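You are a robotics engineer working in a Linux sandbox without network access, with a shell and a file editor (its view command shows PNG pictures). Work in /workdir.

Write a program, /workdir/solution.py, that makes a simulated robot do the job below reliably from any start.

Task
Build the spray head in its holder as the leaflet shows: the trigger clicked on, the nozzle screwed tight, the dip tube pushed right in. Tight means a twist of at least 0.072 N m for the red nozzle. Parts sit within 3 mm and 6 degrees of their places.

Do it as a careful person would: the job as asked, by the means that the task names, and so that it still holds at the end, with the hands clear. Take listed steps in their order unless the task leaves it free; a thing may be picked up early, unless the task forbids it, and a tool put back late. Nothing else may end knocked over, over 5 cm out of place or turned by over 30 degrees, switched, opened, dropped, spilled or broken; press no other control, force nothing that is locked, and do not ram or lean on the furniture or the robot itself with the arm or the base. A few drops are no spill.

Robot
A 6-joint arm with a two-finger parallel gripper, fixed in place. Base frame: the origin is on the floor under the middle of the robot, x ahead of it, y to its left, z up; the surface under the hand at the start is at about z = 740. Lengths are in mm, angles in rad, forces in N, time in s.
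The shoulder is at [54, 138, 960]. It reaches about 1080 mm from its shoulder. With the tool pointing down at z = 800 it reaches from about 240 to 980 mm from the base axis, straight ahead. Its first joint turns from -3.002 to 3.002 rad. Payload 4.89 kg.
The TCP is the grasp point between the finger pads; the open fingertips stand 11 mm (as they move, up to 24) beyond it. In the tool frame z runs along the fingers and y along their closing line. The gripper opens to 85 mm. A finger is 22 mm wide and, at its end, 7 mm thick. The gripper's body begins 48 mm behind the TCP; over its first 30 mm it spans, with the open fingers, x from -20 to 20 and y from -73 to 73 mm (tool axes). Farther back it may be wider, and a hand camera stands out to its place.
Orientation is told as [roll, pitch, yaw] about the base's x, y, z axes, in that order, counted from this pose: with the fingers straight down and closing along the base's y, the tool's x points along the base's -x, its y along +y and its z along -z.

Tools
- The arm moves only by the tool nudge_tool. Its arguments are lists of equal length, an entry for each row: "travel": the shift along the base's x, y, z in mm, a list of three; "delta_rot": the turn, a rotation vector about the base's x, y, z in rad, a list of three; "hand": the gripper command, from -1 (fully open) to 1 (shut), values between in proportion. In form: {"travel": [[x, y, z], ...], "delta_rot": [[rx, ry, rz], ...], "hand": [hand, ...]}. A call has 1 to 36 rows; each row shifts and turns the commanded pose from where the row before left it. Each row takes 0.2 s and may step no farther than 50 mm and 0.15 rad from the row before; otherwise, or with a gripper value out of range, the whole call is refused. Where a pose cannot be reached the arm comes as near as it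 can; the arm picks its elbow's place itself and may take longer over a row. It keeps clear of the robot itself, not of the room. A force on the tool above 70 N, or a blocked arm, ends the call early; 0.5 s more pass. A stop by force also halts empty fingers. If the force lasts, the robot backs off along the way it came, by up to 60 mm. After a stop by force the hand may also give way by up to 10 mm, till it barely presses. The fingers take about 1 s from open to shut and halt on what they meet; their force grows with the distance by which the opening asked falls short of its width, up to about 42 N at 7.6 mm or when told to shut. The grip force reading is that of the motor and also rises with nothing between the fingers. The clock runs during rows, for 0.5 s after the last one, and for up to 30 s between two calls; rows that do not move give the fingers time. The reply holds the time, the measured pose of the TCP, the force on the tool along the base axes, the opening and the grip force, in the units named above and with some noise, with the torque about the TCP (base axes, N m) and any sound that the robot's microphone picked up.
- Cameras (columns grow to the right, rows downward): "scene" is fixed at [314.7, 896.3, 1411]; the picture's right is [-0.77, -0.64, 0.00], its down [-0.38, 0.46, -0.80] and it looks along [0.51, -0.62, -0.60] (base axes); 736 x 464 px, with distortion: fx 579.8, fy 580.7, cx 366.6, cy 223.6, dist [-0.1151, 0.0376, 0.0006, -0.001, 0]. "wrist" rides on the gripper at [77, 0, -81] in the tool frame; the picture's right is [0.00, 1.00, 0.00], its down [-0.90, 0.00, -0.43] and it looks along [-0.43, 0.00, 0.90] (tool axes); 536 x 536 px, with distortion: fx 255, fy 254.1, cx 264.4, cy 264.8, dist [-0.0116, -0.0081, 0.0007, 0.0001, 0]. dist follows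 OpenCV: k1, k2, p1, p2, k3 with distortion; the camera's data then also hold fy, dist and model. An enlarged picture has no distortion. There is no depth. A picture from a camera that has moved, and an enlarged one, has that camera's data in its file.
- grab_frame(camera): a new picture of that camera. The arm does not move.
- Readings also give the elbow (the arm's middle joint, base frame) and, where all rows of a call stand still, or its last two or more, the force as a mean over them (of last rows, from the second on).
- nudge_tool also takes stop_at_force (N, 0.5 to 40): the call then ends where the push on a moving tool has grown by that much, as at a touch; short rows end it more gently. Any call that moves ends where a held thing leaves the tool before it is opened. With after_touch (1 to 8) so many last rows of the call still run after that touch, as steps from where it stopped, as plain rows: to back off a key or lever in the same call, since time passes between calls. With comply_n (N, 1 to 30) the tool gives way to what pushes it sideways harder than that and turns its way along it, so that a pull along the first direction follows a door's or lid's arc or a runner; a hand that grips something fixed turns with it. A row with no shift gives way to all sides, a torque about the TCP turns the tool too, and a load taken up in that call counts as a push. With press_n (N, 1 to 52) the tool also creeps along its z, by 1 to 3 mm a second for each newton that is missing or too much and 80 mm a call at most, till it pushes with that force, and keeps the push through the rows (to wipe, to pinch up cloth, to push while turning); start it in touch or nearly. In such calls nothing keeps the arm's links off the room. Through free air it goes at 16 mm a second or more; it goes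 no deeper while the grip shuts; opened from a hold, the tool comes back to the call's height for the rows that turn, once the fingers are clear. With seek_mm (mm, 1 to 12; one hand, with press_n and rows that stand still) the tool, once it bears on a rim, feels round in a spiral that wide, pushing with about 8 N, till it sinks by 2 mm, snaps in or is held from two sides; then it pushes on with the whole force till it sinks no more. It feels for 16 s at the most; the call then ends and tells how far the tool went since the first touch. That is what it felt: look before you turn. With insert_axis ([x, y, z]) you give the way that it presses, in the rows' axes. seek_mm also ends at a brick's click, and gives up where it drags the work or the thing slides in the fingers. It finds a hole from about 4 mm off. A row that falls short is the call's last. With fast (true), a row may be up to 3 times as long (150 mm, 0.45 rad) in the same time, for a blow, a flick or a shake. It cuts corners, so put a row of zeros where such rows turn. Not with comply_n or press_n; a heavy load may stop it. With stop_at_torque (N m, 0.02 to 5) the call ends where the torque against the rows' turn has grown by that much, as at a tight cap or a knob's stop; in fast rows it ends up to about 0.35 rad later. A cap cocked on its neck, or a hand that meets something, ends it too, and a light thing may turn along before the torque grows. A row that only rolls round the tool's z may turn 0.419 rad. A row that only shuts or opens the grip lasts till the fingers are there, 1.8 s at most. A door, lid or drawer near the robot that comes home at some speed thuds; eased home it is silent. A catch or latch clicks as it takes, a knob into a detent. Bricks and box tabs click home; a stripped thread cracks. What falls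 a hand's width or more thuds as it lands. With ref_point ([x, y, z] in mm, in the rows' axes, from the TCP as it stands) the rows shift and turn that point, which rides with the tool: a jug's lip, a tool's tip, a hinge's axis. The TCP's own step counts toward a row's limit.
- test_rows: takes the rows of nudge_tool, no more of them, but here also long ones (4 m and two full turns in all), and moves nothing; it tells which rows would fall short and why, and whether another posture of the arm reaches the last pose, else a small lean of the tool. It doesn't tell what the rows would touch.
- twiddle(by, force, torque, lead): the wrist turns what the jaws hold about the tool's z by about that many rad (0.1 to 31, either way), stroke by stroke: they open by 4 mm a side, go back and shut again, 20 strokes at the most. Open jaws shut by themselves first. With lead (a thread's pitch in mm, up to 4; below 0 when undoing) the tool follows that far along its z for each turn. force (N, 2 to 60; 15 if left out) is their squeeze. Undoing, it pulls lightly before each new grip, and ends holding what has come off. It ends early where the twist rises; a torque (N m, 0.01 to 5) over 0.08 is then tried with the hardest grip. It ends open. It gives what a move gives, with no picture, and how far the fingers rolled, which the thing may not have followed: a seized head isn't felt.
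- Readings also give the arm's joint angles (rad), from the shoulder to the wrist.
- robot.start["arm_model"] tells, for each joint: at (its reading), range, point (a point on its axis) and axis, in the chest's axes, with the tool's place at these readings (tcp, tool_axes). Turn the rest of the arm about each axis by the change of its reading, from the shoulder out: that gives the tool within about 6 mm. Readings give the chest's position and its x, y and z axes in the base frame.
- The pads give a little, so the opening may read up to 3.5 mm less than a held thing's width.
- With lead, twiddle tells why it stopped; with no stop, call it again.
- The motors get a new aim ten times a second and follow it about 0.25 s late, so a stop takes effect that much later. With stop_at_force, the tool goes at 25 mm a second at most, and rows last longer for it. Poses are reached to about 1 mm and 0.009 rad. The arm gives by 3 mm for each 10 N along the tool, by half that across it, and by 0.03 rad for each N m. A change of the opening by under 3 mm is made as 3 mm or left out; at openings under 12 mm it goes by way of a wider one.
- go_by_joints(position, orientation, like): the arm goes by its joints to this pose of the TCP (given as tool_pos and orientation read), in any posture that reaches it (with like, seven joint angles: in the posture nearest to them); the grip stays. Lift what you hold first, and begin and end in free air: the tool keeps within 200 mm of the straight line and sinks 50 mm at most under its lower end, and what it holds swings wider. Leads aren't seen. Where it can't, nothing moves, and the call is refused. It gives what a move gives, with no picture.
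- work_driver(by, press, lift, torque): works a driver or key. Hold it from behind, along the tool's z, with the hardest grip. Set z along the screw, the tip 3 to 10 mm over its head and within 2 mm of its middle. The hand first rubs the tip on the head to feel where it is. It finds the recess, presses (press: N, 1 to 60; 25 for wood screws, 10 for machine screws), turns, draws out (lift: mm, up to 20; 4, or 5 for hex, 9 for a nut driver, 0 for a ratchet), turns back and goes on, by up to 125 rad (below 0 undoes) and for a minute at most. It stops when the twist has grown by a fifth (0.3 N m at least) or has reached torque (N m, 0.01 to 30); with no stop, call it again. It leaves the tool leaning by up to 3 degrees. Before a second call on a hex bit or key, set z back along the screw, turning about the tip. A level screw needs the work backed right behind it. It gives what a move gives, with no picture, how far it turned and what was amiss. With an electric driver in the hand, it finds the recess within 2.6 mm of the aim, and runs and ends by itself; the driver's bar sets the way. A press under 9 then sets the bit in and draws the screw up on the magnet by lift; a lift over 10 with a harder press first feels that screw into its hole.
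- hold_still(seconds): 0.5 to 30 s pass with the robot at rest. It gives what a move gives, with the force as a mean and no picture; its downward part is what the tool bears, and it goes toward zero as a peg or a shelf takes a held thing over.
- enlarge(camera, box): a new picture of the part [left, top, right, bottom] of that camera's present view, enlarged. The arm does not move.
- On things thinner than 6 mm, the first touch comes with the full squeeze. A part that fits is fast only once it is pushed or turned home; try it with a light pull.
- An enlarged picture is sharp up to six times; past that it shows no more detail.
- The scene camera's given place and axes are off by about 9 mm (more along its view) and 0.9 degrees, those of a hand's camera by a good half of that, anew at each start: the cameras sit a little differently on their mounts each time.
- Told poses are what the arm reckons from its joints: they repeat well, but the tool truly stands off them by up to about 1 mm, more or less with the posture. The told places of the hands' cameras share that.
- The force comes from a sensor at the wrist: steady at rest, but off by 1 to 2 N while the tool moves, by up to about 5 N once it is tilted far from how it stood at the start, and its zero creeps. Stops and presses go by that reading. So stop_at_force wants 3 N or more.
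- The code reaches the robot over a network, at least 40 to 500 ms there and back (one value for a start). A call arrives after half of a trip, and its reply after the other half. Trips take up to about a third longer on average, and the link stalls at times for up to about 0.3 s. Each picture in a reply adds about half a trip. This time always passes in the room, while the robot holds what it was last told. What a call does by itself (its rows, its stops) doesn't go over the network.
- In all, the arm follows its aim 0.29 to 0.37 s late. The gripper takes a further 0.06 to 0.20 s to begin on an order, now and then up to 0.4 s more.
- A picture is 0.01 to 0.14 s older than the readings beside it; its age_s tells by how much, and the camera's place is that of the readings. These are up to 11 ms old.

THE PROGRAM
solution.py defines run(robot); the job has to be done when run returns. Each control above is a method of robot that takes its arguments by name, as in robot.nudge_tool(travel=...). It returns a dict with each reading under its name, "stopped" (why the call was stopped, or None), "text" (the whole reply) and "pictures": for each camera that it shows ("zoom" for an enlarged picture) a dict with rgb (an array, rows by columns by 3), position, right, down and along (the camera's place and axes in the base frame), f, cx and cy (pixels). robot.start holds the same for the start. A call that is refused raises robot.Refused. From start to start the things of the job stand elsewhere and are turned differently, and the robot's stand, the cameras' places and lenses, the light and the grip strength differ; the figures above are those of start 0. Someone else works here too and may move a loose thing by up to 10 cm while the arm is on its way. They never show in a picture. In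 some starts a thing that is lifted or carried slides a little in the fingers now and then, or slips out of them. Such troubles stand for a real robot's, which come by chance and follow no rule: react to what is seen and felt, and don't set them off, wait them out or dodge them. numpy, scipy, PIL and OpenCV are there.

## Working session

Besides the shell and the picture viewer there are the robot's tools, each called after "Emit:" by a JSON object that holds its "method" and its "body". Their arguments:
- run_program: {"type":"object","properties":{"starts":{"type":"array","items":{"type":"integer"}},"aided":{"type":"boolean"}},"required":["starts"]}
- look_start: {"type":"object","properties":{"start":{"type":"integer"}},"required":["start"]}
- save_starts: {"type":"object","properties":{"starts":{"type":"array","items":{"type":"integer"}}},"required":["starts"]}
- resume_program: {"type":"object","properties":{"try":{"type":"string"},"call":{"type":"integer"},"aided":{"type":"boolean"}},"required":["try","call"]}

Start 0 reads:
time: 0.0
tool_pos: [538.8, 154.2, 1027.5]
orientation: [0.003, 0.002, 0.0]
wrist_force: [0.0, 0.0, 0.0]
ft_torque: [0.0, 0.0, 0.0]
width: 85.2
grip_force: 0.2
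joint angles: [0.04, 0.024, 0.0, 1.845, 1.868, 1.567, 0.04]
elbow: [70.1, 7.0, 1385.1]
chest position: [0.1, -0.1, 960.0]
chest axes: [[1.0, 0.0, 0.0], [0.0, 1.0, 0.0], [0.0, 0.0, 1.0]]
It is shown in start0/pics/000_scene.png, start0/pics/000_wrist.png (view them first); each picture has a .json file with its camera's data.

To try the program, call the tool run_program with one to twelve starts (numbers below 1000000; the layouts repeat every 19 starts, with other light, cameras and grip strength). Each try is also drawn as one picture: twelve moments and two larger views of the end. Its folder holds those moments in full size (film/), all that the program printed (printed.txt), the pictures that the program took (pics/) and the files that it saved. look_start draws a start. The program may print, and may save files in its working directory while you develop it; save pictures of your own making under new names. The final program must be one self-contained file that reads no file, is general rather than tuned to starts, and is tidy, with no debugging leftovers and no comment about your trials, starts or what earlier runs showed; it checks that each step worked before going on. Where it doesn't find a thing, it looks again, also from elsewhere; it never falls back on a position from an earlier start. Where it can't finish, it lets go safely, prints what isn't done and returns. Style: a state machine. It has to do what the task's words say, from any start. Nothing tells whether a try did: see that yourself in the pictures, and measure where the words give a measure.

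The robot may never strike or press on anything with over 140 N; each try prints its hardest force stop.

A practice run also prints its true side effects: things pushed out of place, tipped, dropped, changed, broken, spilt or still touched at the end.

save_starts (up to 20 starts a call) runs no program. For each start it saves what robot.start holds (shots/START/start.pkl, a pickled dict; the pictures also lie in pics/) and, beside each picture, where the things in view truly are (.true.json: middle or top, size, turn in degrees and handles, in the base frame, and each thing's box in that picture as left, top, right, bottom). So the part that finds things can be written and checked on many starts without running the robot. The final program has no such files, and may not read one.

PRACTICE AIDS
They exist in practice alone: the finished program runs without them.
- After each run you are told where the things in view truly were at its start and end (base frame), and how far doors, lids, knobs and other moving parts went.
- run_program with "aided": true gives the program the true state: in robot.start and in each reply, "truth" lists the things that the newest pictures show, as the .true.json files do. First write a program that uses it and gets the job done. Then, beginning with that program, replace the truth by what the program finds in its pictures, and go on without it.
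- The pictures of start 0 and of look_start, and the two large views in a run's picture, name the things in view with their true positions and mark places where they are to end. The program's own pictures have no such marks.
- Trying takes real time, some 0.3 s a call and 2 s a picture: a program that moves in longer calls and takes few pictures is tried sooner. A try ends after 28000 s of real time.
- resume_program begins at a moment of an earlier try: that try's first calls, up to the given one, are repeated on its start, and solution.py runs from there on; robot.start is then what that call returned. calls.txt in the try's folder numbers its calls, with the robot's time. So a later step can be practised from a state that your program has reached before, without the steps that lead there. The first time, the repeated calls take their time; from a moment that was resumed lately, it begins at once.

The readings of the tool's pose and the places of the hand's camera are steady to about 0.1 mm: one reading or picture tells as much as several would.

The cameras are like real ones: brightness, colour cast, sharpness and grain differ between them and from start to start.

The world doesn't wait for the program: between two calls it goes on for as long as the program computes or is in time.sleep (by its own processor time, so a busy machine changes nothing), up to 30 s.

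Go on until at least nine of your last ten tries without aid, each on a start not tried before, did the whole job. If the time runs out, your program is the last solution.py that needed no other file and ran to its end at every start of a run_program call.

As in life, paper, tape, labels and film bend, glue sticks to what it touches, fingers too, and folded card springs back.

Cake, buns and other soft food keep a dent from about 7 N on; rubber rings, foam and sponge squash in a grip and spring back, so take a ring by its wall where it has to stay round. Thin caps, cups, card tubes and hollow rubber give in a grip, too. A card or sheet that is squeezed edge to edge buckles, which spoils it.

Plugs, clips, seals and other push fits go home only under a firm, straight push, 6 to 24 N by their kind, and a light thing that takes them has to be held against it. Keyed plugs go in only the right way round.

```bash
cd /workdir; ls -laR . | head -50; cat start0/pics/*.json; nproc; python3 -c "import cv2, scipy, numpy; print(cv2.__version__, scipy.__version__, numpy.__version__)"
```

```text
.:
total 16
drwxr-xr-x  4 agent agent 4096 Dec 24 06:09 .
drwxr-xr-x 22 root  root  4096 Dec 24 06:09 ..
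drwxr-xr-x  2 agent agent 4096 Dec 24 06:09 pics
drwxr-xr-x  3 agent agent 4096 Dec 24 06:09 start0

./pics:
total 8
drwxr-xr-x 2 agent agent 4096 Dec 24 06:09 .
drwxr-xr-x 4 agent agent 4096 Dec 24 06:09 ..

./start0:
total 12
drwxr-xr-x 3 agent agent 4096 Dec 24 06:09 .
drwxr-xr-x 4 agent agent 4096 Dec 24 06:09 ..
drwxr-xr-x 2 agent agent 4096 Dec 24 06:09 pics

./start0/pics:
total 840
drwxr-xr-x 2 agent agent   4096 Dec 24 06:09 .
drwxr-xr-x 3 agent agent   4096 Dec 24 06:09 ..
-rw-r--r-- 1 agent agent    273 Jan  1  1970 000_scene.json
-rw-r--r-- 1 agent agent 501437 Jan  1  1970 000_scene.png
-rw-r--r-- 1 agent agent    273 Jan  1  1970 000_wrist.json
-rw-r--r-- 1 agent agent 338281 Jan  1  1970 000_wrist.png
{"position": [314.7, 896.3, 1411.0], "right": [-0.7723, -0.6353, 0.0], "down": [-0.3799, 0.4618, -0.8015], "along": [0.5092, -0.619, -0.598], "f": 579.8, "cx": 366.6, "cy": 223.6, "fy": 580.7, "dist": [-0.1151, 0.0376, 0.0006, -0.001, 0], "model": "radial", "age_s": 0.083}{"position": [462.8, 153.9, 1108.4], "right": [-0.0011, 1.0, 0.0023], "down": [0.9032, -0.0001, 0.4292], "along": [0.4292, 0.0026, -0.9032], "f": 255.0, "cx": 264.4, "cy": 264.8, "fy": 254.1, "dist": [-0.0116, -0.0081, 0.0007, 0.0001, 0], "model": "radial", "age_s": 0.083}2
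4.12.0 1.16.1 2.3.5
```

View /workdir/start0/pics/000_scene.png

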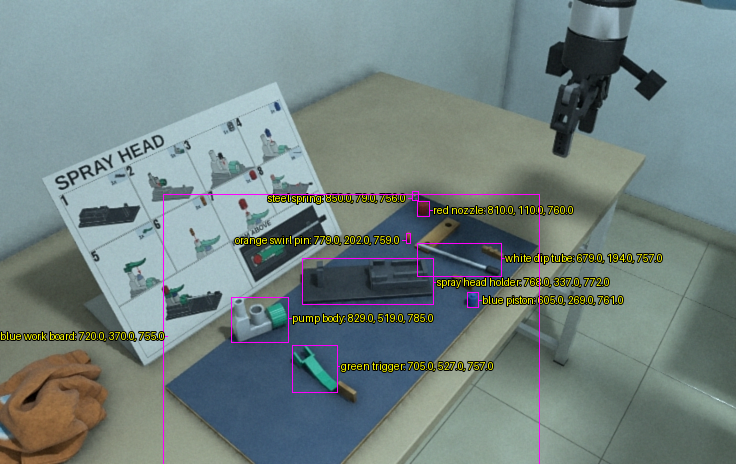

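View /workdir/start0/pics/000_wrist.png

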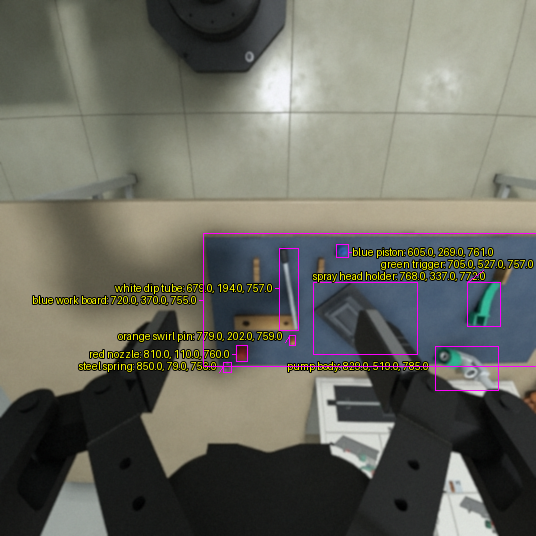

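Emit:
{"method": "save_starts", "body": {"starts": [0,1,2,3,4,5,6,7,8,9,10,11,12,13,14,15,16,17,18]}}

```text
shots/0: start.pkl, pics/000_scene.true.json, pics/000_wrist.true.json
shots/1: start.pkl, pics/000_scene.true.json, pics/000_wrist.true.json
shots/2: start.pkl, pics/000_scene.true.json, pics/000_wrist.true.json
shots/3: start.pkl, pics/000_scene.true.json, pics/000_wrist.true.json
shots/4: start.pkl, pics/000_scene.true.json, pics/000_wrist.true.json
shots/5: start.pkl, pics/000_scene.true.json, pics/000_wrist.true.json
shots/6: start.pkl, pics/000_scene.true.json, pics/000_wrist.true.json
shots/7: start.pkl, pics/000_scene.true.json, pics/000_wrist.true.json
shots/8: start.pkl, pics/000_scene.true.json, pics/000_wrist.true.json
shots/9: start.pkl, pics/000_scene.true.json, pics/000_wrist.true.json
shots/10: start.pkl, pics/000_scene.true.json, pics/000_wrist.true.json
shots/11: start.pkl, pics/000_scene.true.json, pics/000_wrist.true.json
shots/12: start.pkl, pics/000_scene.true.json, pics/000_wrist.true.json
shots/13: start.pkl, pics/000_scene.true.json, pics/000_wrist.true.json
shots/14: start.pkl, pics/000_scene.true.json, pics/000_wrist.true.json
shots/15: start.pkl, pics/000_scene.true.json, pics/000_wrist.true.json
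shots/16: start.pkl, pics/000_scene.true.json, pics/000_wrist.true.json
shots/17: start.pkl, pics/000_scene.true.json, pics/000_wrist.true.json
shots/18: start.pkl, pics/000_scene.true.json, pics/000_wrist.true.json
```

```bash
cd /workdir; ls -R shots | head -30; cat shots/0/pics/*.true.json; python3 -c "
import pickle
d=pickle.load(open('shots/0/start.pkl','rb'))
for k,v in d.items():
    if k!='pictures': print(k,v)
for k,v in d['pictures'].items(): print(k,{a:(b if a!='rgb' else b.shape) for a,b in v.items()})
"
```

```text
shots:
0
1
10
11
12
13
14
15
16
17
18
2
3
4
5
6
7
8
9

shots/0:
pics
start.pkl

shots/0/pics:
000_scene.json
000_scene.png
000_scene.true.json
000_wrist.json
{"time_s": 0.0, "things": [{"name": "spray head holder", "centre": [768.0, 337.0, 772.0], "size": [210.0, 80.0, 46.0], "yaw": 44.0, "tilt": 0, "foot_top_z": [749.0, 794.0], "box": [302, 258, 433, 304]}, {"name": "pump body", "centre": [829.0, 519.0, 785.0], "size": [78.0, 33.0, 72.0], "yaw": -112.0, "tilt": 0, "foot_top_z": [749.0, 821.0], "box": [231, 297, 288, 342]}, {"name": "steel spring", "centre": [850.0, 79.0, 756.0], "size": [12.0, 12.0, 14.0], "yaw": 36.0, "tilt": 0, "foot_top_z": [749.0, 763.0], "box": [412, 191, 418, 200]}, {"name": "blue piston", "centre": [605.0, 269.0, 761.0], "size": [15.0, 15.0, 24.0], "yaw": -31.0, "tilt": 0, "foot_top_z": [749.0, 772.0], "box": [467, 292, 478, 307]}, {"name": "orange swirl pin", "centre": [779.0, 202.0, 759.0], "size": [8.0, 8.0, 20.0], "yaw": 38.0, "tilt": 0, "foot_top_z": [749.0, 769.0], "box": [406, 233, 410, 243]}, {"name": "white dip tube", "centre": [679.0, 194.0, 757.0], "size": [152.0, 13.0, 13.0], "yaw": -170.0, "tilt": 2, "foot_top_z": [749.0, 766.0], "box": [417, 243, 501, 276]}, {"name": "green trigger", "centre": [705.0, 527.0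, 757.0], "size": [79.0, 23.0, 30.0], "yaw": 171.0, "tilt": 21, "foot_top_z": [729.0, 785.0], "box": [292, 345, 337, 392]}, {"name": "red nozzle", "centre": [810.0, 110.0, 760.0], "size": [21.0, 21.0, 22.0], "yaw": -90.0, "tilt": 0, "foot_top_z": [749.0, 771.0], "box": [417, 201, 429, 216]}, {"name": "blue work board", "centre": [720.0, 370.0, 755.0], "size": [620.0, 270.0, 30.0], "yaw": -90.0, "tilt": 0, "foot_top_z": [740.0, 769.0], "box": [163, 194, 539, 474]}]}{"time_s": 0.0, "things": [{"name": "spray head holder", "centre": [768.0, 337.0, 772.0], "size": [210.0, 80.0, 46.0], "yaw": 44.0, "tilt": 0, "foot_top_z": [749.0, 794.0], "box": [313, 282, 417, 354]}, {"name": "pump body", "centre": [829.0, 519.0, 785.0], "size": [78.0, 33.0, 72.0], "yaw": -112.0, "tilt": 0, "foot_top_z": [749.0, 821.0], "box": [435, 346, 498, 390]}, {"name": "steel spring", "centre": [850.0, 79.0, 756.0], "size": [12.0, 12.0, 14.0], "yaw": 36.0, "tilt": 0, "foot_top_z": [749.0, 763.0], "box": [223, 362, 231, 372]}, {"name": "blue piston", "centre": [605.0, 269.0, 761.0], "size": [15.0, 15.0, 24.0], "yaw": -31.0, "tilt": 0, "foot_top_z": [749.0, 772.0], "box": [336, 244, 348, 257]}, {"name": "orange swirl pin", "centre": [779.0, 202.0, 759.0], "size": [8.0, 8.0, 20.0], "yaw": 38.0, "tilt": 0, "foot_top_z": [749.0, 769.0], "box": [289, 335, 295, 345]}, {"name": "white dip tube", "centre": [679.0, 194.0, 757.0], "size": [152.0, 13.0, 13.0], "yaw": -170.0, "tilt": 2, "foot_top_z": [749.0, 766.0], "box": [279, 248, 298, 330]}, {"name": "green trigger", "centre": [705.0, 527.0, 757.0], "size": [79.0, 23.0, 30.0], "yaw": 171.0, "tilt": 21, "foot_top_z": [729.0, 785.0], "box": [467, 282, 500, 326]}, {"name": "red nozzle", "centre": [810.0, 110.0, 760.0], "size": [21.0, 21.0, 22.0], "yaw": -90.0, "tilt":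 0, "foot_top_z": [749.0, 771.0], "box": [236, 345, 247, 361]}, {"name": "blue work board", "centre": [720.0, 370.0, 755.0], "size": [620.0, 270.0, 30.0], "yaw": -90.0, "tilt": 0, "foot_top_z": [740.0, 769.0], "box": [203, 233, 554, 366]}]}stopped None
text time: 0.0
tool_pos: [538.8, 154.2, 1027.5]
orientation: [0.003, 0.002, 0.0]
wrist_force: [0.0, 0.0, 0.0]
ft_torque: [0.0, 0.0, 0.0]
width: 85.2
grip_force: 0.2
joint angles: [0.04, 0.024, 0.0, 1.845, 1.868, 1.567, 0.04]
elbow: [70.1, 7.0, 1385.1]
chest position: [0.1, -0.1, 960.0]
chest axes: [[1.0, 0.0, 0.0], [0.0, 1.0, 0.0], [0.0, 0.0, 1.0]]
time 0.0
tool_pos [538.8, 154.2, 1027.5]
orientation [0.003, 0.002, 0.0]
wrist_force [0.0, 0.0, 0.0]
ft_torque [0.0, 0.0, 0.0]
width 85.2
grip_force 0.2
joint angles [0.04, 0.024, 0.0, 1.845, 1.868, 1.567, 0.04]
elbow [70.1, 7.0, 1385.1]
chest position [0.1, -0.1, 960.0]
chest axes [[1.0, 0.0, 0.0], [0.0, 1.0, 0.0], [0.0, 0.0, 1.0]]
arm_model {'at': [0.04067, 0.02426, 0.0, 1.84429, 1.86663, 1.568, 0.04067], 'range': [[-2.96706, 2.96706], [-1.65806, 1.95477], [0.0, 0.0], [0.03491, 2.86234], [-1.15192, 4.76475], [-2.96706, 2.96706], [-3.05433, 3.05433]], 'point': [[60.0, 0.0, 0.0], [54.4, 137.9, 0.0], [54.4, 137.9, 0.0], [70.0, 7.4, 424.9], [444.5, 22.6, 309.8], [439.3, 149.5, 309.8], [539.0, 153.8, 209.6]], 'axis': [[0.0, 0.0, 1.0], [-0.0406, 0.9992, 0.0], [0.0, 0.0, 0.0], [-0.0406, 0.9992, 0.0], [0.0406, -0.9992, 0.0], [-0.9992, -0.0406, 0.002], [-0.0021, 0.0026, -1.0]], 'slides': [False, False, False, False, False, False, False], 'tcp': [538.7, 154.2, 67.6], 'tool_axes': [[-1.0, 0.0, 0.0021], [0.0, 1.0, 0.0026], [-0.0021, 0.0026, -1.0]]}
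scene {'position': array([ 314.7,  896.3, 1411. ]), 'right': array([-0.7723, -0.6353,  0.    ]), 'down': array([-0.3799,  0.4618, -0.8015]), 'along': array([ 0.5092, -0.619 , -0.598 ]), 'f': 579.8, 'cx': 366.6, 'cy': 223.6, 'fy': 580.7, 'dist': array([-0.1151,  0.0376,  0.0006, -0.001 ,  0.    ]), 'model': 'radial', 'age_s': 0.083, 'rgb': (464, 736, 3)}
wrist {'position': array([ 462.8,  153.9, 1108.4]), 'right': array([-0.0011,  1.    ,  0.0023]), 'down': array([ 9.032e-01, -1.000e-04,  4.292e-01]), 'along': array([ 0.4292,  0.0026, -0.9032]), 'f': 255.0, 'cx': 264.4, 'cy': 264.8, 'fy': 254.1, 'dist': array([-0.0116, -0.0081,  0.0007,  0.0001,  0.    ]), 'model': 'radial', 'age_s': 0.083, 'rgb': (536, 536, 3)}
```

```bash
cd /workdir; python3 -c "
import json,pickle
for s in range(19):
    d=pickle.load(open(f'shots/{s}/start.pkl','rb'))
    print('==',s,d['tool_pos'],d['orientation'],d['chest position'],d['pictures']['scene']['position'], d['pictures']['scene']['rgb'].shape, d['pictures']['wrist']['rgb'].shape, d['pictures']['wrist']['f'], d['joint angles'])
    for t in json.load(open(f'shots/{s}/pics/000_scene.true.json'))['things']:
        print('   ',t['name'],t['centre'],t['size'],t['yaw'],t['tilt'],t['foot_top_z'])
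"
cat > solution.py <<'E'
def run(robot):
    for i,b in enumerate([[40,80,200,240],[140,80,300,240],[70,200,230,360],[200,170,360,310],[290,230,450,330],[220,280,370,410],[390,180,520,290],[50,170,140,250],[120,140,210,220],[180,115,270,195],[235,95,325,175],[85,225,175,305],[150,190,240,270],[210,165,300,245],[240,195,340,295],[140,265,240,345]]):
        r=robot.enlarge(camera='scene',box=b)
        print(r['text'])
E
```

```text
== 0 [538.8, 154.2, 1027.5] [0.003, 0.002, 0.0] [0.1, -0.1, 960.0] [ 314.7  896.3 1411. ] (464, 736, 3) (536, 536, 3) 255.0 [0.04, 0.024, 0.0, 1.845, 1.868, 1.567, 0.04]
    spray head holder [768.0, 337.0, 772.0] [210.0, 80.0, 46.0] 44.0 0 [749.0, 794.0]
    pump body [829.0, 519.0, 785.0] [78.0, 33.0, 72.0] -112.0 0 [749.0, 821.0]
    steel spring [850.0, 79.0, 756.0] [12.0, 12.0, 14.0] 36.0 0 [749.0, 763.0]
    blue piston [605.0, 269.0, 761.0] [15.0, 15.0, 24.0] -31.0 0 [749.0, 772.0]
    orange swirl pin [779.0, 202.0, 759.0] [8.0, 8.0, 20.0] 38.0 0 [749.0, 769.0]
    white dip tube [679.0, 194.0, 757.0] [152.0, 13.0, 13.0] -170.0 2 [749.0, 766.0]
    green trigger [705.0, 527.0, 757.0] [79.0, 23.0, 30.0] 171.0 21 [729.0, 785.0]
    red nozzle [810.0, 110.0, 760.0] [21.0, 21.0, 22.0] -90.0 0 [749.0, 771.0]
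    blue work board [720.0, 370.0, 755.0] [620.0, 270.0, 30.0] -90.0 0 [740.0, 769.0]
== 1 [330.8, 358.0, 1030.1] [0.0, 0.002, 0.0] [-0.1, -0.0, 960.0] [ 202.6 -330.5 1347.9] (464, 736, 3) (536, 536, 3) 255.0 [0.62, -0.112, 0.0, 1.967, 1.855, 1.571, 0.62]
    spray head holder [586.0, 299.0, 772.0] [210.0, 80.0, 46.0] 125.0 0 [749.0, 794.0]
    pump body [741.0, 481.0, 785.0] [78.0, 33.0, 72.0] 73.0 0 [749.0, 821.0]
    steel spring [636.0, -9.0, 756.0] [12.0, 12.0, 14.0] 131.0 0 [749.0, 763.0]
    blue piston [742.0, 185.0, 761.0] [15.0, 15.0, 24.0] -160.0 0 [749.0, 772.0]
    orange swirl pin [672.0, 77.0, 759.0] [8.0, 8.0, 20.0] -151.0 0 [749.0, 769.0]
    white dip tube [539.0, 62.0, 762.0] [152.0, 13.0, 13.0] 46.0 5 [749.0, 775.0]
    green trigger [572.0, 468.0, 757.0] [79.0, 23.0, 30.0] -12.0 21 [729.0, 785.0]
    red nozzle [743.0, 1.0, 760.0] [21.0, 21.0, 22.0] -143.0 0 [749.0, 771.0]
    blue work board [620.0, 270.0, 755.0] [620.0, 270.0, 30.0] -90.0 0 [740.0, 769.0]
== 2 [285.6, 332.1, 1100.3] [0.0, 0.0, 0.0] [0.0, -0.2, 959.8] [ 438.4 1004.1 1359. ] (464, 736, 3) (536, 536, 3) 255.0 [0.634, -0.269, 0.0, 1.909, 1.641, 1.571, 0.634]
    spray head holder [735.0, 361.0, 772.0] [210.0, 80.0, 46.0] 93.0 0 [749.0, 794.0]
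    pump body [815.0, 511.0, 785.0] [78.0, 33.0, 72.0] 16.0 0 [749.0, 821.0]
    steel spring [666.0, 44.0, 756.0] [12.0, 12.0, 14.0] 173.0 0 [749.0, 763.0]
    blue piston [844.0, 228.0, 761.0] [15.0, 15.0, 24.0] -86.0 0 [749.0, 772.0]
    orange swirl pin [696.0, 94.0, 759.0] [8.0, 8.0, 20.0] 144.0 0 [749.0, 769.0]
    white dip tube [585.0, 76.0, 752.0] [152.0, 13.0, 13.0] 120.0 57 [738.0, 766.0]
    green trigger [689.0, 532.0, 757.0] [79.0, 23.0, 30.0] -165.0 21 [729.0, 785.0]
    red nozzle [789.0, 52.0, 760.0] [21.0, 21.0, 22.0] 165.0 0 [749.0, 771.0]
== 3 [184.5, 495.9, 1017.9] [0.0, 0.0, 0.0] [0.1, 0.1, 960.0] [ 234.8 -215.7 1567.9] (464, 736, 3) (536, 536, 3) 255.0 [1.059, 0.051, 0.0, 1.843, 1.894, 1.571, 1.059]
    spray head holder [590.0, 320.0, 772.0] [210.0, 80.0, 46.0] -90.0 0 [749.0, 794.0]
    pump body [584.0, 638.0, 785.0] [78.0, 33.0, 72.0] 101.0 0 [749.0, 821.0]
    steel spring [718.0, 302.0, 746.0] [12.0, 12.0, 14.0] 132.0 90 [738.0, 753.0]
    blue piston [549.0, 135.0, 761.0] [15.0, 15.0, 24.0] 53.0 0 [749.0, 772.0]
    orange swirl pin [702.0, 252.0, 759.0] [8.0, 8.0, 20.0] -17.0 0 [749.0, 769.0]
    white dip tube [489.0, 179.0, 766.0] [152.0, 13.0, 13.0] 82.0 9 [749.0, 784.0]
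    green trigger [495.0, 513.0, 765.0] [79.0, 23.0, 30.0] -90.0 1 [749.0, 781.0]
    red nozzle [725.0, 16.0, 750.0] [21.0, 21.0, 22.0] -114.0 90 [738.0, 762.0]
== 4 [507.1, 341.3, 992.3] [0.0, 0.0, 0.0] [0.1, 0.1, 960.0] [ 116.5 -169.1 1369.9] (464, 736, 3) (536, 536, 3) 255.0 [0.412, 0.192, 0.0, 1.751, 1.943, 1.571, 0.41]
    spray head holder [620.0, 342.0, 772.0] [210.0, 80.0, 46.0] 89.0 0 [749.0, 794.0]
    pump body [713.0, 656.0, 785.0] [78.0, 33.0, 72.0] 51.0 0 [749.0, 821.0]
    steel spring [587.0, 94.0, 756.0] [12.0, 12.0, 14.0] -96.0 0 [749.0, 763.0]
    blue piston [754.0, 179.0, 761.0] [15.0, 15.0, 24.0] 113.0 0 [749.0, 772.0]
    orange swirl pin [506.0, 288.0, 759.0] [8.0, 8.0, 20.0] -90.0 0 [749.0, 769.0]
    white dip tube [517.0, 158.0, 752.0] [152.0, 13.0, 13.0] 175.0 0 [746.0, 758.0]
    green trigger [593.0, 599.0, 757.0] [79.0, 23.0, 30.0] 132.0 21 [729.0, 785.0]
    red nozzle [722.0, 124.0, 760.0] [21.0, 21.0, 22.0] 89.0 0 [749.0, 771.0]
    blue work board [620.0, 370.0, 755.0] [620.0, 270.0, 30.0] -90.0 0 [740.0, 769.0]
== 5 [303.3, 357.7, 1095.4] [-0.002, 0.0, 0.002] [-0.1, 0.0, 959.9] [ 139.4 -269.5 1392.5] (464, 736, 3) (536, 536, 3) 255.0 [0.66, -0.185, 0.0, 1.859, 1.674, 1.573, 0.656]
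    spray head holder [574.0, 315.0, 772.0] [210.0, 80.0, 46.0] -61.0 0 [749.0, 794.0]
    pump body [607.0, 584.0, 785.0] [78.0, 33.0, 72.0] -18.0 0 [749.0, 821.0]
    steel spring [457.0, 68.0, 756.0] [12.0, 12.0, 14.0] -154.0 0 [749.0, 763.0]
    blue piston [481.0, 130.0, 761.0] [15.0, 15.0, 24.0] -3.0 0 [749.0, 772.0]
    orange swirl pin [492.0, 96.0, 759.0] [8.0, 8.0, 20.0] 115.0 0 [749.0, 769.0]
    white dip tube [466.0, 173.0, 752.0] [152.0, 13.0, 13.0] -174.0 0 [746.0, 758.0]
    green trigger [523.0, 514.0, 757.0] [79.0, 23.0, 30.0] 165.0 21 [729.0, 785.0]
    red nozzle [728.0, 58.0, 750.0] [21.0, 21.0, 22.0] 89.0 90 [737.0, 763.0]
    blue work board [565.0, 317.0, 755.0] [620.0, 270.0, 30.0] -90.0 0 [740.0, 769.0]
== 6 [572.8, 216.5, 1017.6] [0.0, 0.0, 0.0] [0.1, 0.2, 960.1] [ 426.  -342.6 1375.8] (464, 736, 3) (536, 536, 3) 255.0 [0.155, 0.159, 0.0, 1.723, 1.881, 1.571, 0.157]
    spray head holder [634.0, 350.0, 772.0] [210.0, 80.0, 46.0] 36.0 0 [749.0, 794.0]
    pump body [639.0, 610.0, 785.0] [78.0, 33.0, 72.0] 179.0 0 [749.0, 821.0]
    steel spring [610.0, 44.0, 756.0] [12.0, 12.0, 14.0] 6.0 0 [749.0, 763.0]
    blue piston [741.0, 159.0, 761.0] [15.0, 15.0, 24.0] -18.0 0 [749.0, 772.0]
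    orange swirl pin [602.0, 115.0, 759.0] [8.0, 8.0, 20.0] -53.0 0 [749.0, 769.0]
    white dip tube [541.0, 182.0, 754.0] [152.0, 13.0, 13.0] -172.0 2 [746.0, 762.0]
    green trigger [529.0, 554.0, 757.0] [79.0, 23.0, 30.0] 81.0 21 [729.0, 785.0]
    red nozzle [672.0, 70.0, 760.0] [21.0, 21.0, 22.0] 20.0 0 [749.0, 771.0]
    blue work board [613.0, 321.0, 755.0] [620.0, 270.0, 30.0] -90.0 0 [740.0, 769.0]
    leaflet [891.0, 269.0, 873.0] [420.0, 193.0, 265.0] -84.0 0 [740.0, 1005.0]
== 7 [536.5, -137.2, 1084.8] [0.0, 0.0, 0.002] [-0.1, -0.1, 960.0] [ 539.5 1016.1 1498.3] (464, 736, 3) (536, 536, 3) 255.0 [-0.553, -0.024, 0.0, 1.744, 1.721, 1.571, -0.555]
    spray head holder [790.0, 420.0, 772.0] [210.0, 80.0, 46.0] -90.0 0 [749.0, 794.0]
    pump body [851.0, 687.0, 785.0] [78.0, 33.0, 72.0] -99.0 0 [749.0, 821.0]
    steel spring [738.0, 162.0, 756.0] [12.0, 12.0, 14.0] 31.0 0 [749.0, 763.0]
    blue piston [848.0, 198.0, 761.0] [15.0, 15.0, 24.0] -54.0 0 [749.0, 772.0]
    orange swirl pin [861.0, 406.0, 759.0] [8.0, 8.0, 20.0] 137.0 0 [749.0, 769.0]
    white dip tube [660.0, 188.0, 754.0] [152.0, 13.0, 13.0] 106.0 2 [746.0, 762.0]
    green trigger [717.0, 644.0, 757.0] [79.0, 23.0, 30.0] -55.0 21 [729.0, 785.0]
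    red nozzle [841.0, 143.0, 760.0] [21.0, 21.0, 22.0] 155.0 0 [749.0, 771.0]
== 8 [544.5, 59.3, 1060.0] [0.0, 0.0, 0.0] [-0.0, -0.0, 960.1] [ 170.3  745.9 1470.8] (464, 736, 3) (536, 536, 3) 255.0 [-0.157, -0.031, 0.0, 1.815, 1.784, 1.571, -0.157]
    spray head holder [699.0, 351.0, 772.0] [210.0, 80.0, 46.0] -78.0 0 [749.0, 794.0]
    pump body [687.0, 553.0, 785.0] [78.0, 33.0, 72.0] 6.0 0 [749.0, 821.0]
    steel spring [615.0, 41.0, 756.0] [12.0, 12.0, 14.0] -123.0 0 [749.0, 763.0]
    blue piston [546.0, 182.0, 761.0] [15.0, 15.0, 24.0] 37.0 0 [749.0, 772.0]
    orange swirl pin [725.0, 88.0, 759.0] [8.0, 8.0, 20.0] 81.0 0 [749.0, 769.0]
    white dip tube [590.0, 138.0, 764.0] [152.0, 13.0, 13.0] -90.0 0 [758.0, 770.0]
    green trigger [631.0, 500.0, 757.0] [79.0, 23.0, 30.0] 5.0 21 [729.0, 785.0]
    red nozzle [834.0, 38.0, 750.0] [21.0, 21.0, 22.0] -95.0 90 [737.0, 763.0]
    blue work board [670.0, 320.0, 755.0] [620.0, 270.0, 30.0] -90.0 0 [740.0, 769.0]
== 9 [380.3, 389.5, 1005.2] [0.002, 0.0, 0.0] [-0.0, 0.1, 959.9] [ 178.1 -328.  1355.6] (464, 736, 3) (536, 536, 3) 255.0 [0.613, 0.044, 0.0, 1.885, 1.93, 1.571, 0.614]
    spray head holder [694.0, 381.0, 772.0] [210.0, 80.0, 46.0] -79.0 0 [749.0, 794.0]
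    pump body [758.0, 617.0, 785.0] [78.0, 33.0, 72.0] 82.0 0 [749.0, 821.0]
    steel spring [526.0, 58.0, 747.0] [12.0, 12.0, 14.0] 177.0 0 [740.0, 754.0]
    blue piston [791.0, 160.0, 761.0] [15.0, 15.0, 24.0] -124.0 0 [749.0, 772.0]
    orange swirl pin [635.0, 172.0, 759.0] [8.0, 8.0, 20.0] 150.0 0 [749.0, 769.0]
    white dip tube [572.0, 84.0, 765.0] [152.0, 13.0, 13.0] 71.0 26 [747.0, 784.0]
    green trigger [595.0, 513.0, 765.0] [79.0, 23.0, 30.0] -90.0 1 [749.0, 781.0]
    red nozzle [761.0, 47.0, 760.0] [21.0, 21.0, 22.0] -113.0 0 [749.0, 771.0]
    blue work board [670.0, 320.0, 755.0] [620.0, 270.0, 30.0] -90.0 0 [740.0, 769.0]
== 10 [560.0, -20.9, 1062.5] [0.0, 0.0, 0.0] [-0.1, 0.0, 960.2] [ 316.8 1023.7 1345.8] (464, 736, 3) (536, 536, 3) 255.0 [-0.312, -0.003, 0.0, 1.78, 1.777, 1.571, -0.312]
    spray head holder [534.0, 311.0, 772.0] [210.0, 80.0, 46.0] -18.0 0 [749.0, 794.0]
    pump body [663.0, 537.0, 785.0] [78.0, 33.0, 72.0] -54.0 0 [749.0, 821.0]
    steel spring [438.0, 71.0, 756.0] [12.0, 12.0, 14.0] -47.0 0 [749.0, 763.0]
    blue piston [681.0, 93.0, 761.0] [15.0, 15.0, 24.0] -52.0 0 [749.0, 772.0]
    orange swirl pin [563.0, 175.0, 759.0] [8.0, 8.0, 20.0] -161.0 0 [749.0, 769.0]
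    white dip tube [466.0, 139.0, 752.0] [152.0, 13.0, 13.0] 147.0 0 [746.0, 758.0]
    green trigger [495.0, 513.0, 765.0] [79.0, 23.0, 30.0] -90.0 1 [749.0, 781.0]
    red nozzle [697.0, -20.0, 750.0] [21.0, 21.0, 22.0] -141.0 90 [735.0, 765.0]
== 11 [549.6, 106.6, 998.7] [-0.002, 0.0, 0.0] [0.0, 0.0, 960.1] [ 250.5  655.3 1557.8] (464, 736, 3) (536, 536, 3) 255.0 [-0.056, 0.044, 0.0, 1.904, 1.948, 1.573, -0.056]
    spray head holder [637.0, 264.0, 772.0] [210.0, 80.0, 46.0] -106.0 0 [749.0, 794.0]
    pump body [717.0, 513.0, 785.0] [78.0, 33.0, 72.0] 84.0 0 [749.0, 821.0]
    steel spring [595.0, 17.0, 756.0] [12.0, 12.0, 14.0] -142.0 0 [749.0, 763.0]
    blue piston [589.0, 119.0, 761.0] [15.0, 15.0, 24.0] -30.0 0 [749.0, 772.0]
    orange swirl pin [665.0, 54.0, 759.0] [8.0, 8.0, 20.0] -133.0 0 [749.0, 769.0]
    white dip tube [496.0, 163.0, 754.0] [152.0, 13.0, 13.0] -109.0 2 [746.0, 762.0]
    green trigger [576.0, 440.0, 757.0] [79.0, 23.0, 30.0] -53.0 21 [729.0, 785.0]
    red nozzle [763.0, -8.0, 750.0] [21.0, 21.0, 22.0] -89.0 90 [735.0, 765.0]
    blue work board [612.0, 272.0, 755.0] [620.0, 270.0, 30.0] -91.0 0 [740.0, 769.0]
    leaflet [933.0, 263.0, 873.0] [420.0, 193.0, 265.0] -82.0 0 [740.0, 1005.0]
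== 12 [419.3, 185.9, 1098.9] [0.002, -0.002, 0.0] [-0.1, 0.0, 959.8] [ 211.6  713.5 1566.5] (464, 736, 3) (536, 536, 3) 255.0 [0.14, -0.26, 0.0, 1.908, 1.648, 1.569, 0.14]
    spray head holder [711.0, 327.0, 772.0] [210.0, 80.0, 46.0] 27.0 0 [749.0, 794.0]
    pump body [747.0, 625.0, 785.0] [78.0, 33.0, 72.0] 166.0 0 [749.0, 821.0]
    steel spring [614.0, 45.0, 756.0] [12.0, 12.0, 14.0] -40.0 0 [749.0, 763.0]
    blue piston [586.0, 185.0, 761.0] [15.0, 15.0, 24.0] 16.0 0 [749.0, 772.0]
    orange swirl pin [831.0, 162.0, 759.0] [8.0, 8.0, 20.0] 61.0 0 [749.0, 769.0]
    white dip tube [610.0, 130.0, 753.0] [152.0, 13.0, 13.0] 8.0 2 [743.0, 763.0]
    green trigger [645.0, 513.0, 765.0] [79.0, 23.0, 30.0] -90.0 1 [749.0, 781.0]
    red nozzle [880.0, 18.0, 750.0] [21.0, 21.0, 22.0] 91.0 90 [737.0, 763.0]
== 13 [379.1, 232.1, 1053.6] [0.002, 0.002, -0.003] [-0.0, -0.0, 960.0] [ 267.2  849.  1582. ] (464, 736, 3) (536, 536, 3) 255.0 [0.281, -0.272, 0.0, 2.032, 1.759, 1.569, 0.283]
    spray head holder [576.0, 338.0, 772.0] [210.0, 80.0, 46.0] -95.0 0 [749.0, 794.0]
    pump body [638.0, 666.0, 785.0] [78.0, 33.0, 72.0] 0.0 0 [749.0, 821.0]
    steel spring [482.0, 95.0, 756.0] [12.0, 12.0, 14.0] 60.0 0 [749.0, 763.0]
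    blue piston [652.0, 267.0, 761.0] [15.0, 15.0, 24.0] -104.0 0 [749.0, 772.0]
    orange swirl pin [530.0, 149.0, 759.0] [8.0, 8.0, 20.0] -135.0 0 [749.0, 769.0]
    white dip tube [443.0, 327.0, 753.0] [152.0, 13.0, 13.0] -79.0 2 [744.0, 762.0]
    green trigger [506.0, 594.0, 757.0] [79.0, 23.0, 30.0] 129.0 21 [729.0, 785.0]
    red nozzle [637.0, 95.0, 760.0] [21.0, 21.0, 22.0] 48.0 0 [749.0, 771.0]
    blue work board [570.0, 370.0, 755.0] [620.0, 270.0, 30.0] -90.0 0 [740.0, 769.0]
== 14 [544.5, 181.0, 1008.0] [0.0, 0.0, 0.0] [0.1, -0.0, 960.1] [ 637.9  907.1 1552.5] (464, 736, 3) (536, 536, 3) 255.0 [0.096, 0.073, 0.0, 1.845, 1.918, 1.571, 0.096]
    spray head holder [672.0, 399.0, 772.0] [210.0, 80.0, 46.0] -60.0 0 [749.0, 795.0]
    pump body [829.0, 559.0, 785.0] [78.0, 33.0, 72.0] -37.0 0 [749.0, 821.0]
    steel spring [863.0, 92.0, 747.0] [12.0, 12.0, 14.0] -85.0 0 [740.0, 754.0]
    blue piston [872.0, 341.0, 747.0] [15.0, 15.0, 24.0] 95.0 90 [737.0, 758.0]
    orange swirl pin [616.0, 140.0, 759.0] [8.0, 8.0, 20.0] 170.0 0 [749.0, 769.0]
    white dip tube [614.0, 251.0, 753.0] [152.0, 13.0, 13.0] -2.0 2 [744.0, 763.0]
    green trigger [641.0, 584.0, 757.0] [79.0, 23.0, 30.0] 150.0 21 [729.0, 785.0]
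    red nozzle [821.0, 98.0, 760.0] [21.0, 21.0, 22.0] -132.0 0 [749.0, 771.0]
    blue work board [720.0, 370.0, 755.0] [620.0, 270.0, 30.0] -90.0 0 [740.0, 769.0]
== 15 [226.2, 499.8, 1047.1] [0.0, 0.0, 0.0] [-0.1, 0.0, 960.0] [ 135.  -135.3 1425.1] (464, 736, 3) (536, 536, 3) 255.0 [0.993, 0.068, 0.0, 1.747, 1.815, 1.571, 0.991]
    spray head holder [638.0, 353.0, 772.0] [210.0, 80.0, 46.0] -91.0 0 [749.0, 794.0]
    pump body [715.0, 501.0, 785.0] [78.0, 33.0, 72.0] 173.0 0 [749.0, 821.0]
    steel spring [505.0, 106.0, 756.0] [12.0, 12.0, 14.0] -100.0 0 [749.0, 763.0]
    blue piston [723.0, 231.0, 761.0] [15.0, 15.0, 24.0] -24.0 0 [749.0, 772.0]
    orange swirl pin [491.0, 301.0, 759.0] [8.0, 8.0, 20.0] 6.0 0 [749.0, 769.0]
    white dip tube [475.0, 204.0, 750.0] [152.0, 13.0, 13.0] 76.0 68 [735.0, 766.0]
    green trigger [549.0, 557.0, 757.0] [79.0, 23.0, 30.0] -165.0 21 [729.0, 785.0]
    red nozzle [738.0, 107.0, 760.0] [21.0, 21.0, 22.0] 74.0 0 [749.0, 771.0]
== 16 [270.5, 478.2, 1015.6] [0.0, 0.0, 0.0] [-0.1, 0.0, 960.1] [ 359.1 -350.5 1416.8] (464, 736, 3) (536, 536, 3) 255.0 [0.897, 0.08, 0.0, 1.819, 1.899, 1.571, 0.897]
    spray head holder [628.0, 261.0, 772.0] [210.0, 80.0, 46.0] 38.0 0 [749.0, 794.0]
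    pump body [643.0, 516.0, 785.0] [78.0, 33.0, 72.0] 120.0 0 [749.0, 821.0]
    steel spring [769.0, 16.0, 746.0] [12.0, 12.0, 14.0] -95.0 90 [738.0, 753.0]
    blue piston [493.0, 187.0, 761.0] [15.0, 15.0, 24.0] 160.0 0 [749.0, 772.0]
    orange swirl pin [627.0, 109.0, 759.0] [8.0, 8.0, 20.0] -138.0 0 [749.0, 769.0]
    white dip tube [495.0, 72.0, 754.0] [152.0, 13.0, 13.0] 98.0 2 [746.0, 762.0]
    green trigger [536.0, 436.0, 757.0] [79.0, 23.0, 30.0] 6.0 21 [729.0, 785.0]
    red nozzle [715.0, 10.0, 760.0] [21.0, 21.0, 22.0] -1.0 0 [749.0, 771.0]
== 17 [411.3, 417.7, 1067.7] [0.0, 0.0, 0.0] [-0.1, 0.1, 959.9] [ 462.5  -77.3 1544.1] (464, 736, 3) (536, 536, 3) 255.0 [0.623, 0.103, 0.0, 1.655, 1.758, 1.571, 0.625]
    spray head holder [740.0, 370.0, 772.0] [210.0, 80.0, 46.0] -90.0 0 [749.0, 794.0]
    pump body [810.0, 650.0, 785.0] [78.0, 33.0, 72.0] 76.0 0 [749.0, 821.0]
    steel spring [867.0, 322.0, 747.0] [12.0, 12.0, 14.0] 105.0 0 [740.0, 754.0]
    blue piston [701.0, 168.0, 761.0] [15.0, 15.0, 24.0] -13.0 0 [749.0, 772.0]
    orange swirl pin [645.0, 224.0, 759.0] [8.0, 8.0, 20.0] 41.0 0 [749.0, 769.0]
    white dip tube [568.0, 195.0, 745.0] [152.0, 13.0, 13.0] -91.0 16 [735.0, 755.0]
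    green trigger [682.0, 533.0, 757.0] [79.0, 23.0, 30.0] 65.0 21 [729.0, 785.0]
    red nozzle [841.0, 126.0, 760.0] [21.0, 21.0, 22.0] -147.0 0 [749.0, 771.0]
== 18 [229.6, 482.0, 1041.7] [0.0, 0.0, 0.0] [-0.0, -0.1, 960.0] [ 385.8 -222.6 1540.2] (464, 736, 3) (536, 536, 3) 255.0 [0.967, 0.035, 0.0, 1.798, 1.831, 1.571, 0.967]
    spray head holder [657.0, 324.0, 772.0] [210.0, 80.0, 46.0] 85.0 0 [749.0, 794.0]
    pump body [732.0, 589.0, 785.0] [78.0, 33.0, 72.0] -26.0 0 [749.0, 821.0]
    steel spring [550.0, 69.0, 756.0] [12.0, 12.0, 14.0] -13.0 0 [749.0, 763.0]
    blue piston [460.0, 176.0, 747.0] [15.0, 15.0, 24.0] -88.0 90 [737.0, 758.0]
    orange swirl pin [489.0, 237.0, 759.0] [8.0, 8.0, 20.0] -39.0 0 [749.0, 769.0]
    white dip tube [537.0, 118.0, 754.0] [152.0, 13.0, 13.0] 13.0 2 [745.0, 762.0]
    green trigger [537.0, 445.0, 757.0] [79.0, 23.0, 30.0] -58.0 21 [729.0, 785.0]
    red nozzle [734.0, 77.0, 760.0] [21.0, 21.0, 22.0] 145.0 0 [749.0, 771.0]
```

Emit:
{"method": "run_program", "body": {"starts": [0]}}

```text
start 0: the program ran to its end; ended at 9 s after 16 calls; force stops 0; side effects: none; picture: runs/002_start0/film.png
truly, at the start (base frame, mm): spray head holder middle [768.0, 337.0, 772.0], turned 44.0 degrees; pump body middle [829.0, 519.0, 785.0], turned -112.0 degrees; steel spring middle [850.0, 79.0, 756.0], turned 36.0 degrees; blue piston middle [605.0, 269.0, 761.0], turned -31.0 degrees; orange swirl pin middle [779.0, 202.0, 759.0], turned 38.0 degrees; white dip tube middle [679.0, 194.0, 757.0], turned -170.0 degrees; green trigger middle [705.0, 527.0, 757.0], turned 171.0 degrees; red nozzle middle [810.0, 110.0, 760.0], turned -90.0 degrees; blue work board middle [720.0, 370.0, 755.0], turned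 -90.0 degrees
truly, at the end (base frame, mm): spray head holder middle [768.0, 337.0, 772.0], turned 44.0 degrees; pump body middle [829.0, 519.0, 785.0], turned -112.0 degrees; steel spring middle [850.0, 79.0, 756.0], turned 36.0 degrees; blue piston middle [605.0, 269.0, 761.0], turned -31.0 degrees; orange swirl pin middle [779.0, 202.0, 759.0], turned 38.0 degrees; white dip tube middle [679.0, 194.0, 757.0], turned -170.0 degrees; green trigger middle [705.0, 527.0, 757.0], turned 171.0 degrees; red nozzle middle [810.0, 110.0, 760.0], turned -90.0 degrees; blue work board middle [720.0, 370.0, 755.0], turned -90.0 degrees
2.77 times; it has an f, cx and cy of its own
2.82 times; it has an f, cx and cy of its own
2.79 times; it has an f, cx and cy of its own
3.26 times; it has an f, cx and cy of its own
4.57 times; it has an f, cx and cy of its own
3.46 times; it has an f, cx and cy of its own
4.15 times; it has an f, cx and cy of its own
5.58 times; it has an f, cx and cy of its own
5.64 times; it has an f, cx and cy of its own
5.66 times; it has an f, cx and cy of its own
5.67 times; it has an f, cx and cy of its own
5.62 times; it has an f, cx and cy of its own
5.68 times; it has an f, cx and cy of its own
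5.71 times; it has an f, cx and cy of its own
4.59 times; it has an f, cx and cy of its own
5.61 times; it has an f, cx and cy of its own
```

```bash
cd /workdir; ls -R runs/002_start0 | head -80; cat runs/002_start0/calls.txt; cat runs/002_start0/pics/001*.json; python3 -c "
from PIL import Image
import glob
for f in sorted(glob.glob('runs/002_start0/pics/*.png')): print(f,Image.open(f).size)"
```

```text
runs/002_start0:
calls.txt
film
film.png
pics
printed.txt
solution.py

runs/002_start0/film:
00_0s.png
01_0s.png
02_0s.png
03_5s.png
04_5s.png
05_5s.png
06_5s.png
07_5s.png
08_5s.png
09_9s.png
10_9s.png
11_9s.png

runs/002_start0/pics:
000_scene.json
000_scene.png
000_wrist.json
000_wrist.png
001_zoom.json
001_zoom.png
002_zoom.json
002_zoom.png
003_zoom.json
003_zoom.png
004_zoom.json
004_zoom.png
005_zoom.json
005_zoom.png
006_zoom.json
006_zoom.png
007_zoom.json
007_zoom.png
008_zoom.json
008_zoom.png
009_zoom.json
009_zoom.png
010_zoom.json
010_zoom.png
012_zoom.json
012_zoom.png
013_zoom.json
013_zoom.png
014_zoom.json
014_zoom.png
015_zoom.json
015_zoom.png
016_zoom.json
016_zoom.png
017_zoom.json
017_zoom.png
1 0.2 s enlarge
2 0.8 s enlarge
3 1.4 s enlarge
4 1.9 s enlarge
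5 2.4 s enlarge
6 3.0 s enlarge
7 3.5 s enlarge
8 4.0 s enlarge
9 4.6 s enlarge
10 5.1 s enlarge
11 5.7 s enlarge
12 6.2 s enlarge
13 6.7 s enlarge
14 7.3 s enlarge
15 7.8 s enlarge
16 8.3 s enlarge
{"position": [314.7, 896.3, 1411.0], "right": [-0.7723, -0.6353, 0.0], "down": [-0.3799, 0.4618, -0.8015], "along": [0.5092, -0.619, -0.598], "f": 1606.8, "cx": 1071.8, "cy": 414.1, "age_s": 0.09}runs/002_start0/pics/000_scene.png (736, 464)
runs/002_start0/pics/000_wrist.png (536, 536)
runs/002_start0/pics/001_zoom.png (736, 461)
runs/002_start0/pics/002_zoom.png (736, 461)
runs/002_start0/pics/003_zoom.png (736, 461)
runs/002_start0/pics/004_zoom.png (736, 461)
runs/002_start0/pics/005_zoom.png (736, 461)
runs/002_start0/pics/006_zoom.png (736, 461)
runs/002_start0/pics/007_zoom.png (736, 461)
runs/002_start0/pics/008_zoom.png (736, 461)
runs/002_start0/pics/009_zoom.png (736, 461)
runs/002_start0/pics/010_zoom.png (736, 461)
runs/002_start0/pics/012_zoom.png (736, 461)
runs/002_start0/pics/013_zoom.png (736, 461)
runs/002_start0/pics/014_zoom.png (736, 461)
runs/002_start0/pics/015_zoom.png (736, 461)
runs/002_start0/pics/016_zoom.png (736, 461)
runs/002_start0/pics/017_zoom.png (736, 461)
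```

View /workdir/runs/002_start0/film.png

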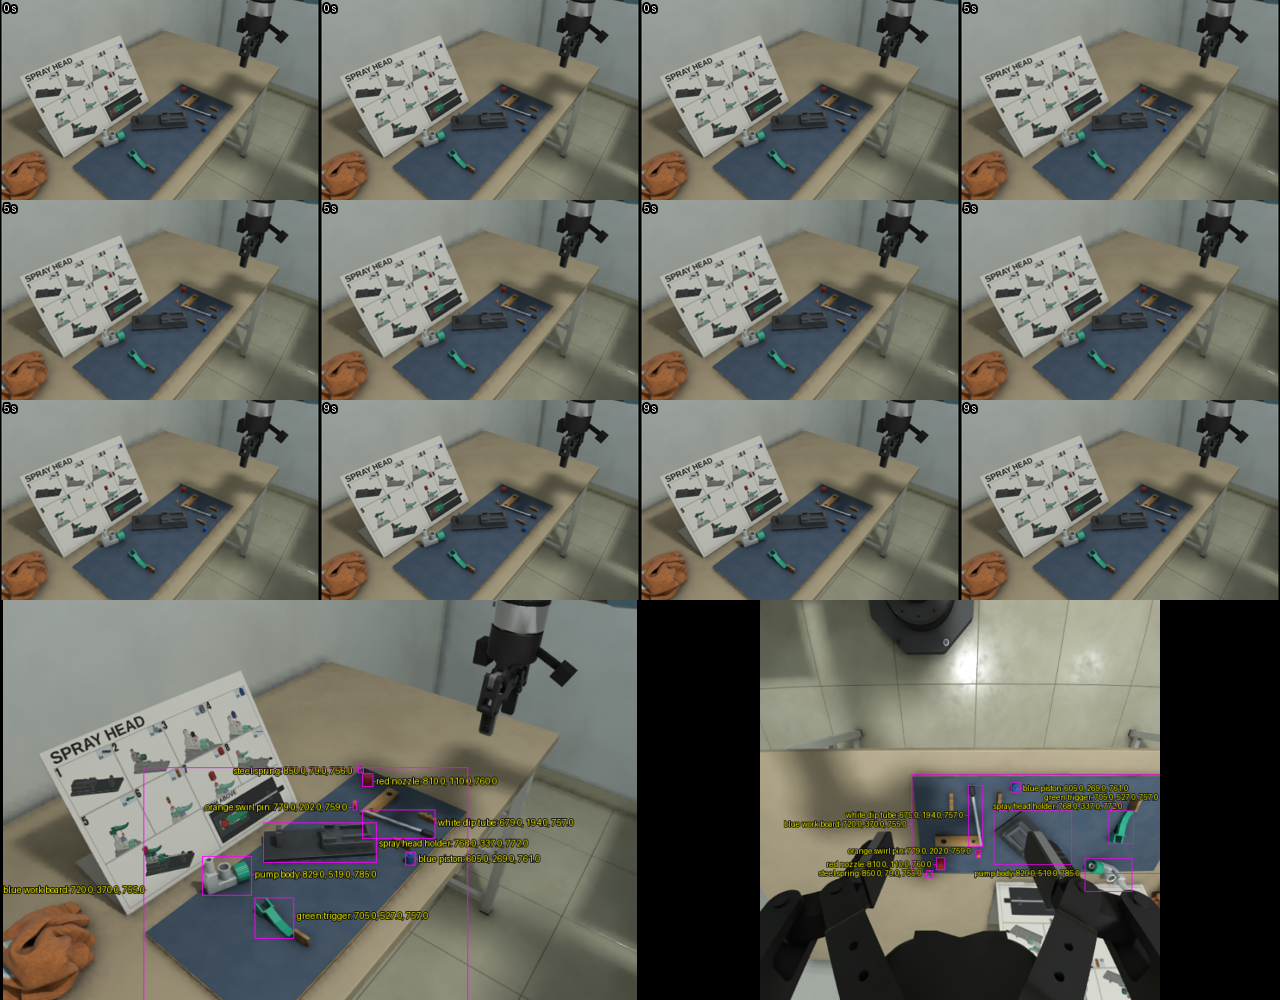

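```bash
cd /workdir; cat > mont.py <<'E'
import sys
from PIL import Image
def mont(files,out,cols=2,scale=1.0):
    ims=[Image.open(f).convert('RGB') for f in files]
    ims=[i.resize((int(i.width*scale),int(i.height*scale)),Image.LANCZOS) for i in ims]
    w=max(i.width for i in ims);h=max(i.height for i in ims)
    rows=(len(ims)+cols-1)//cols
    M=Image.new('RGB',(w*cols,h*rows))
    for k,i in enumerate(ims): M.paste(i,((k%cols)*w,(k//cols)*h))
    M.save(out)
if __name__=='__main__':
    mont(sys.argv[4:],sys.argv[1],int(sys.argv[2]),float(sys.argv[3]))
E
P=runs/002_start0/pics; python3 mont.py /tmp/a.png 2 1 $P/00[1-4]_zoom.png;  python3 mont.py /tmp/b.png 2 1 $P/00[5-7]_zoom.png $P/016_zoom.png; python3 mont.py /tmp/c.png 2 1 $P/00[89]_zoom.png $P/01[02]_zoom.png;  python3 mont.py /tmp/d.png 2 1 $P/01[3457]_zoom.png
```

```text
(no output)
```

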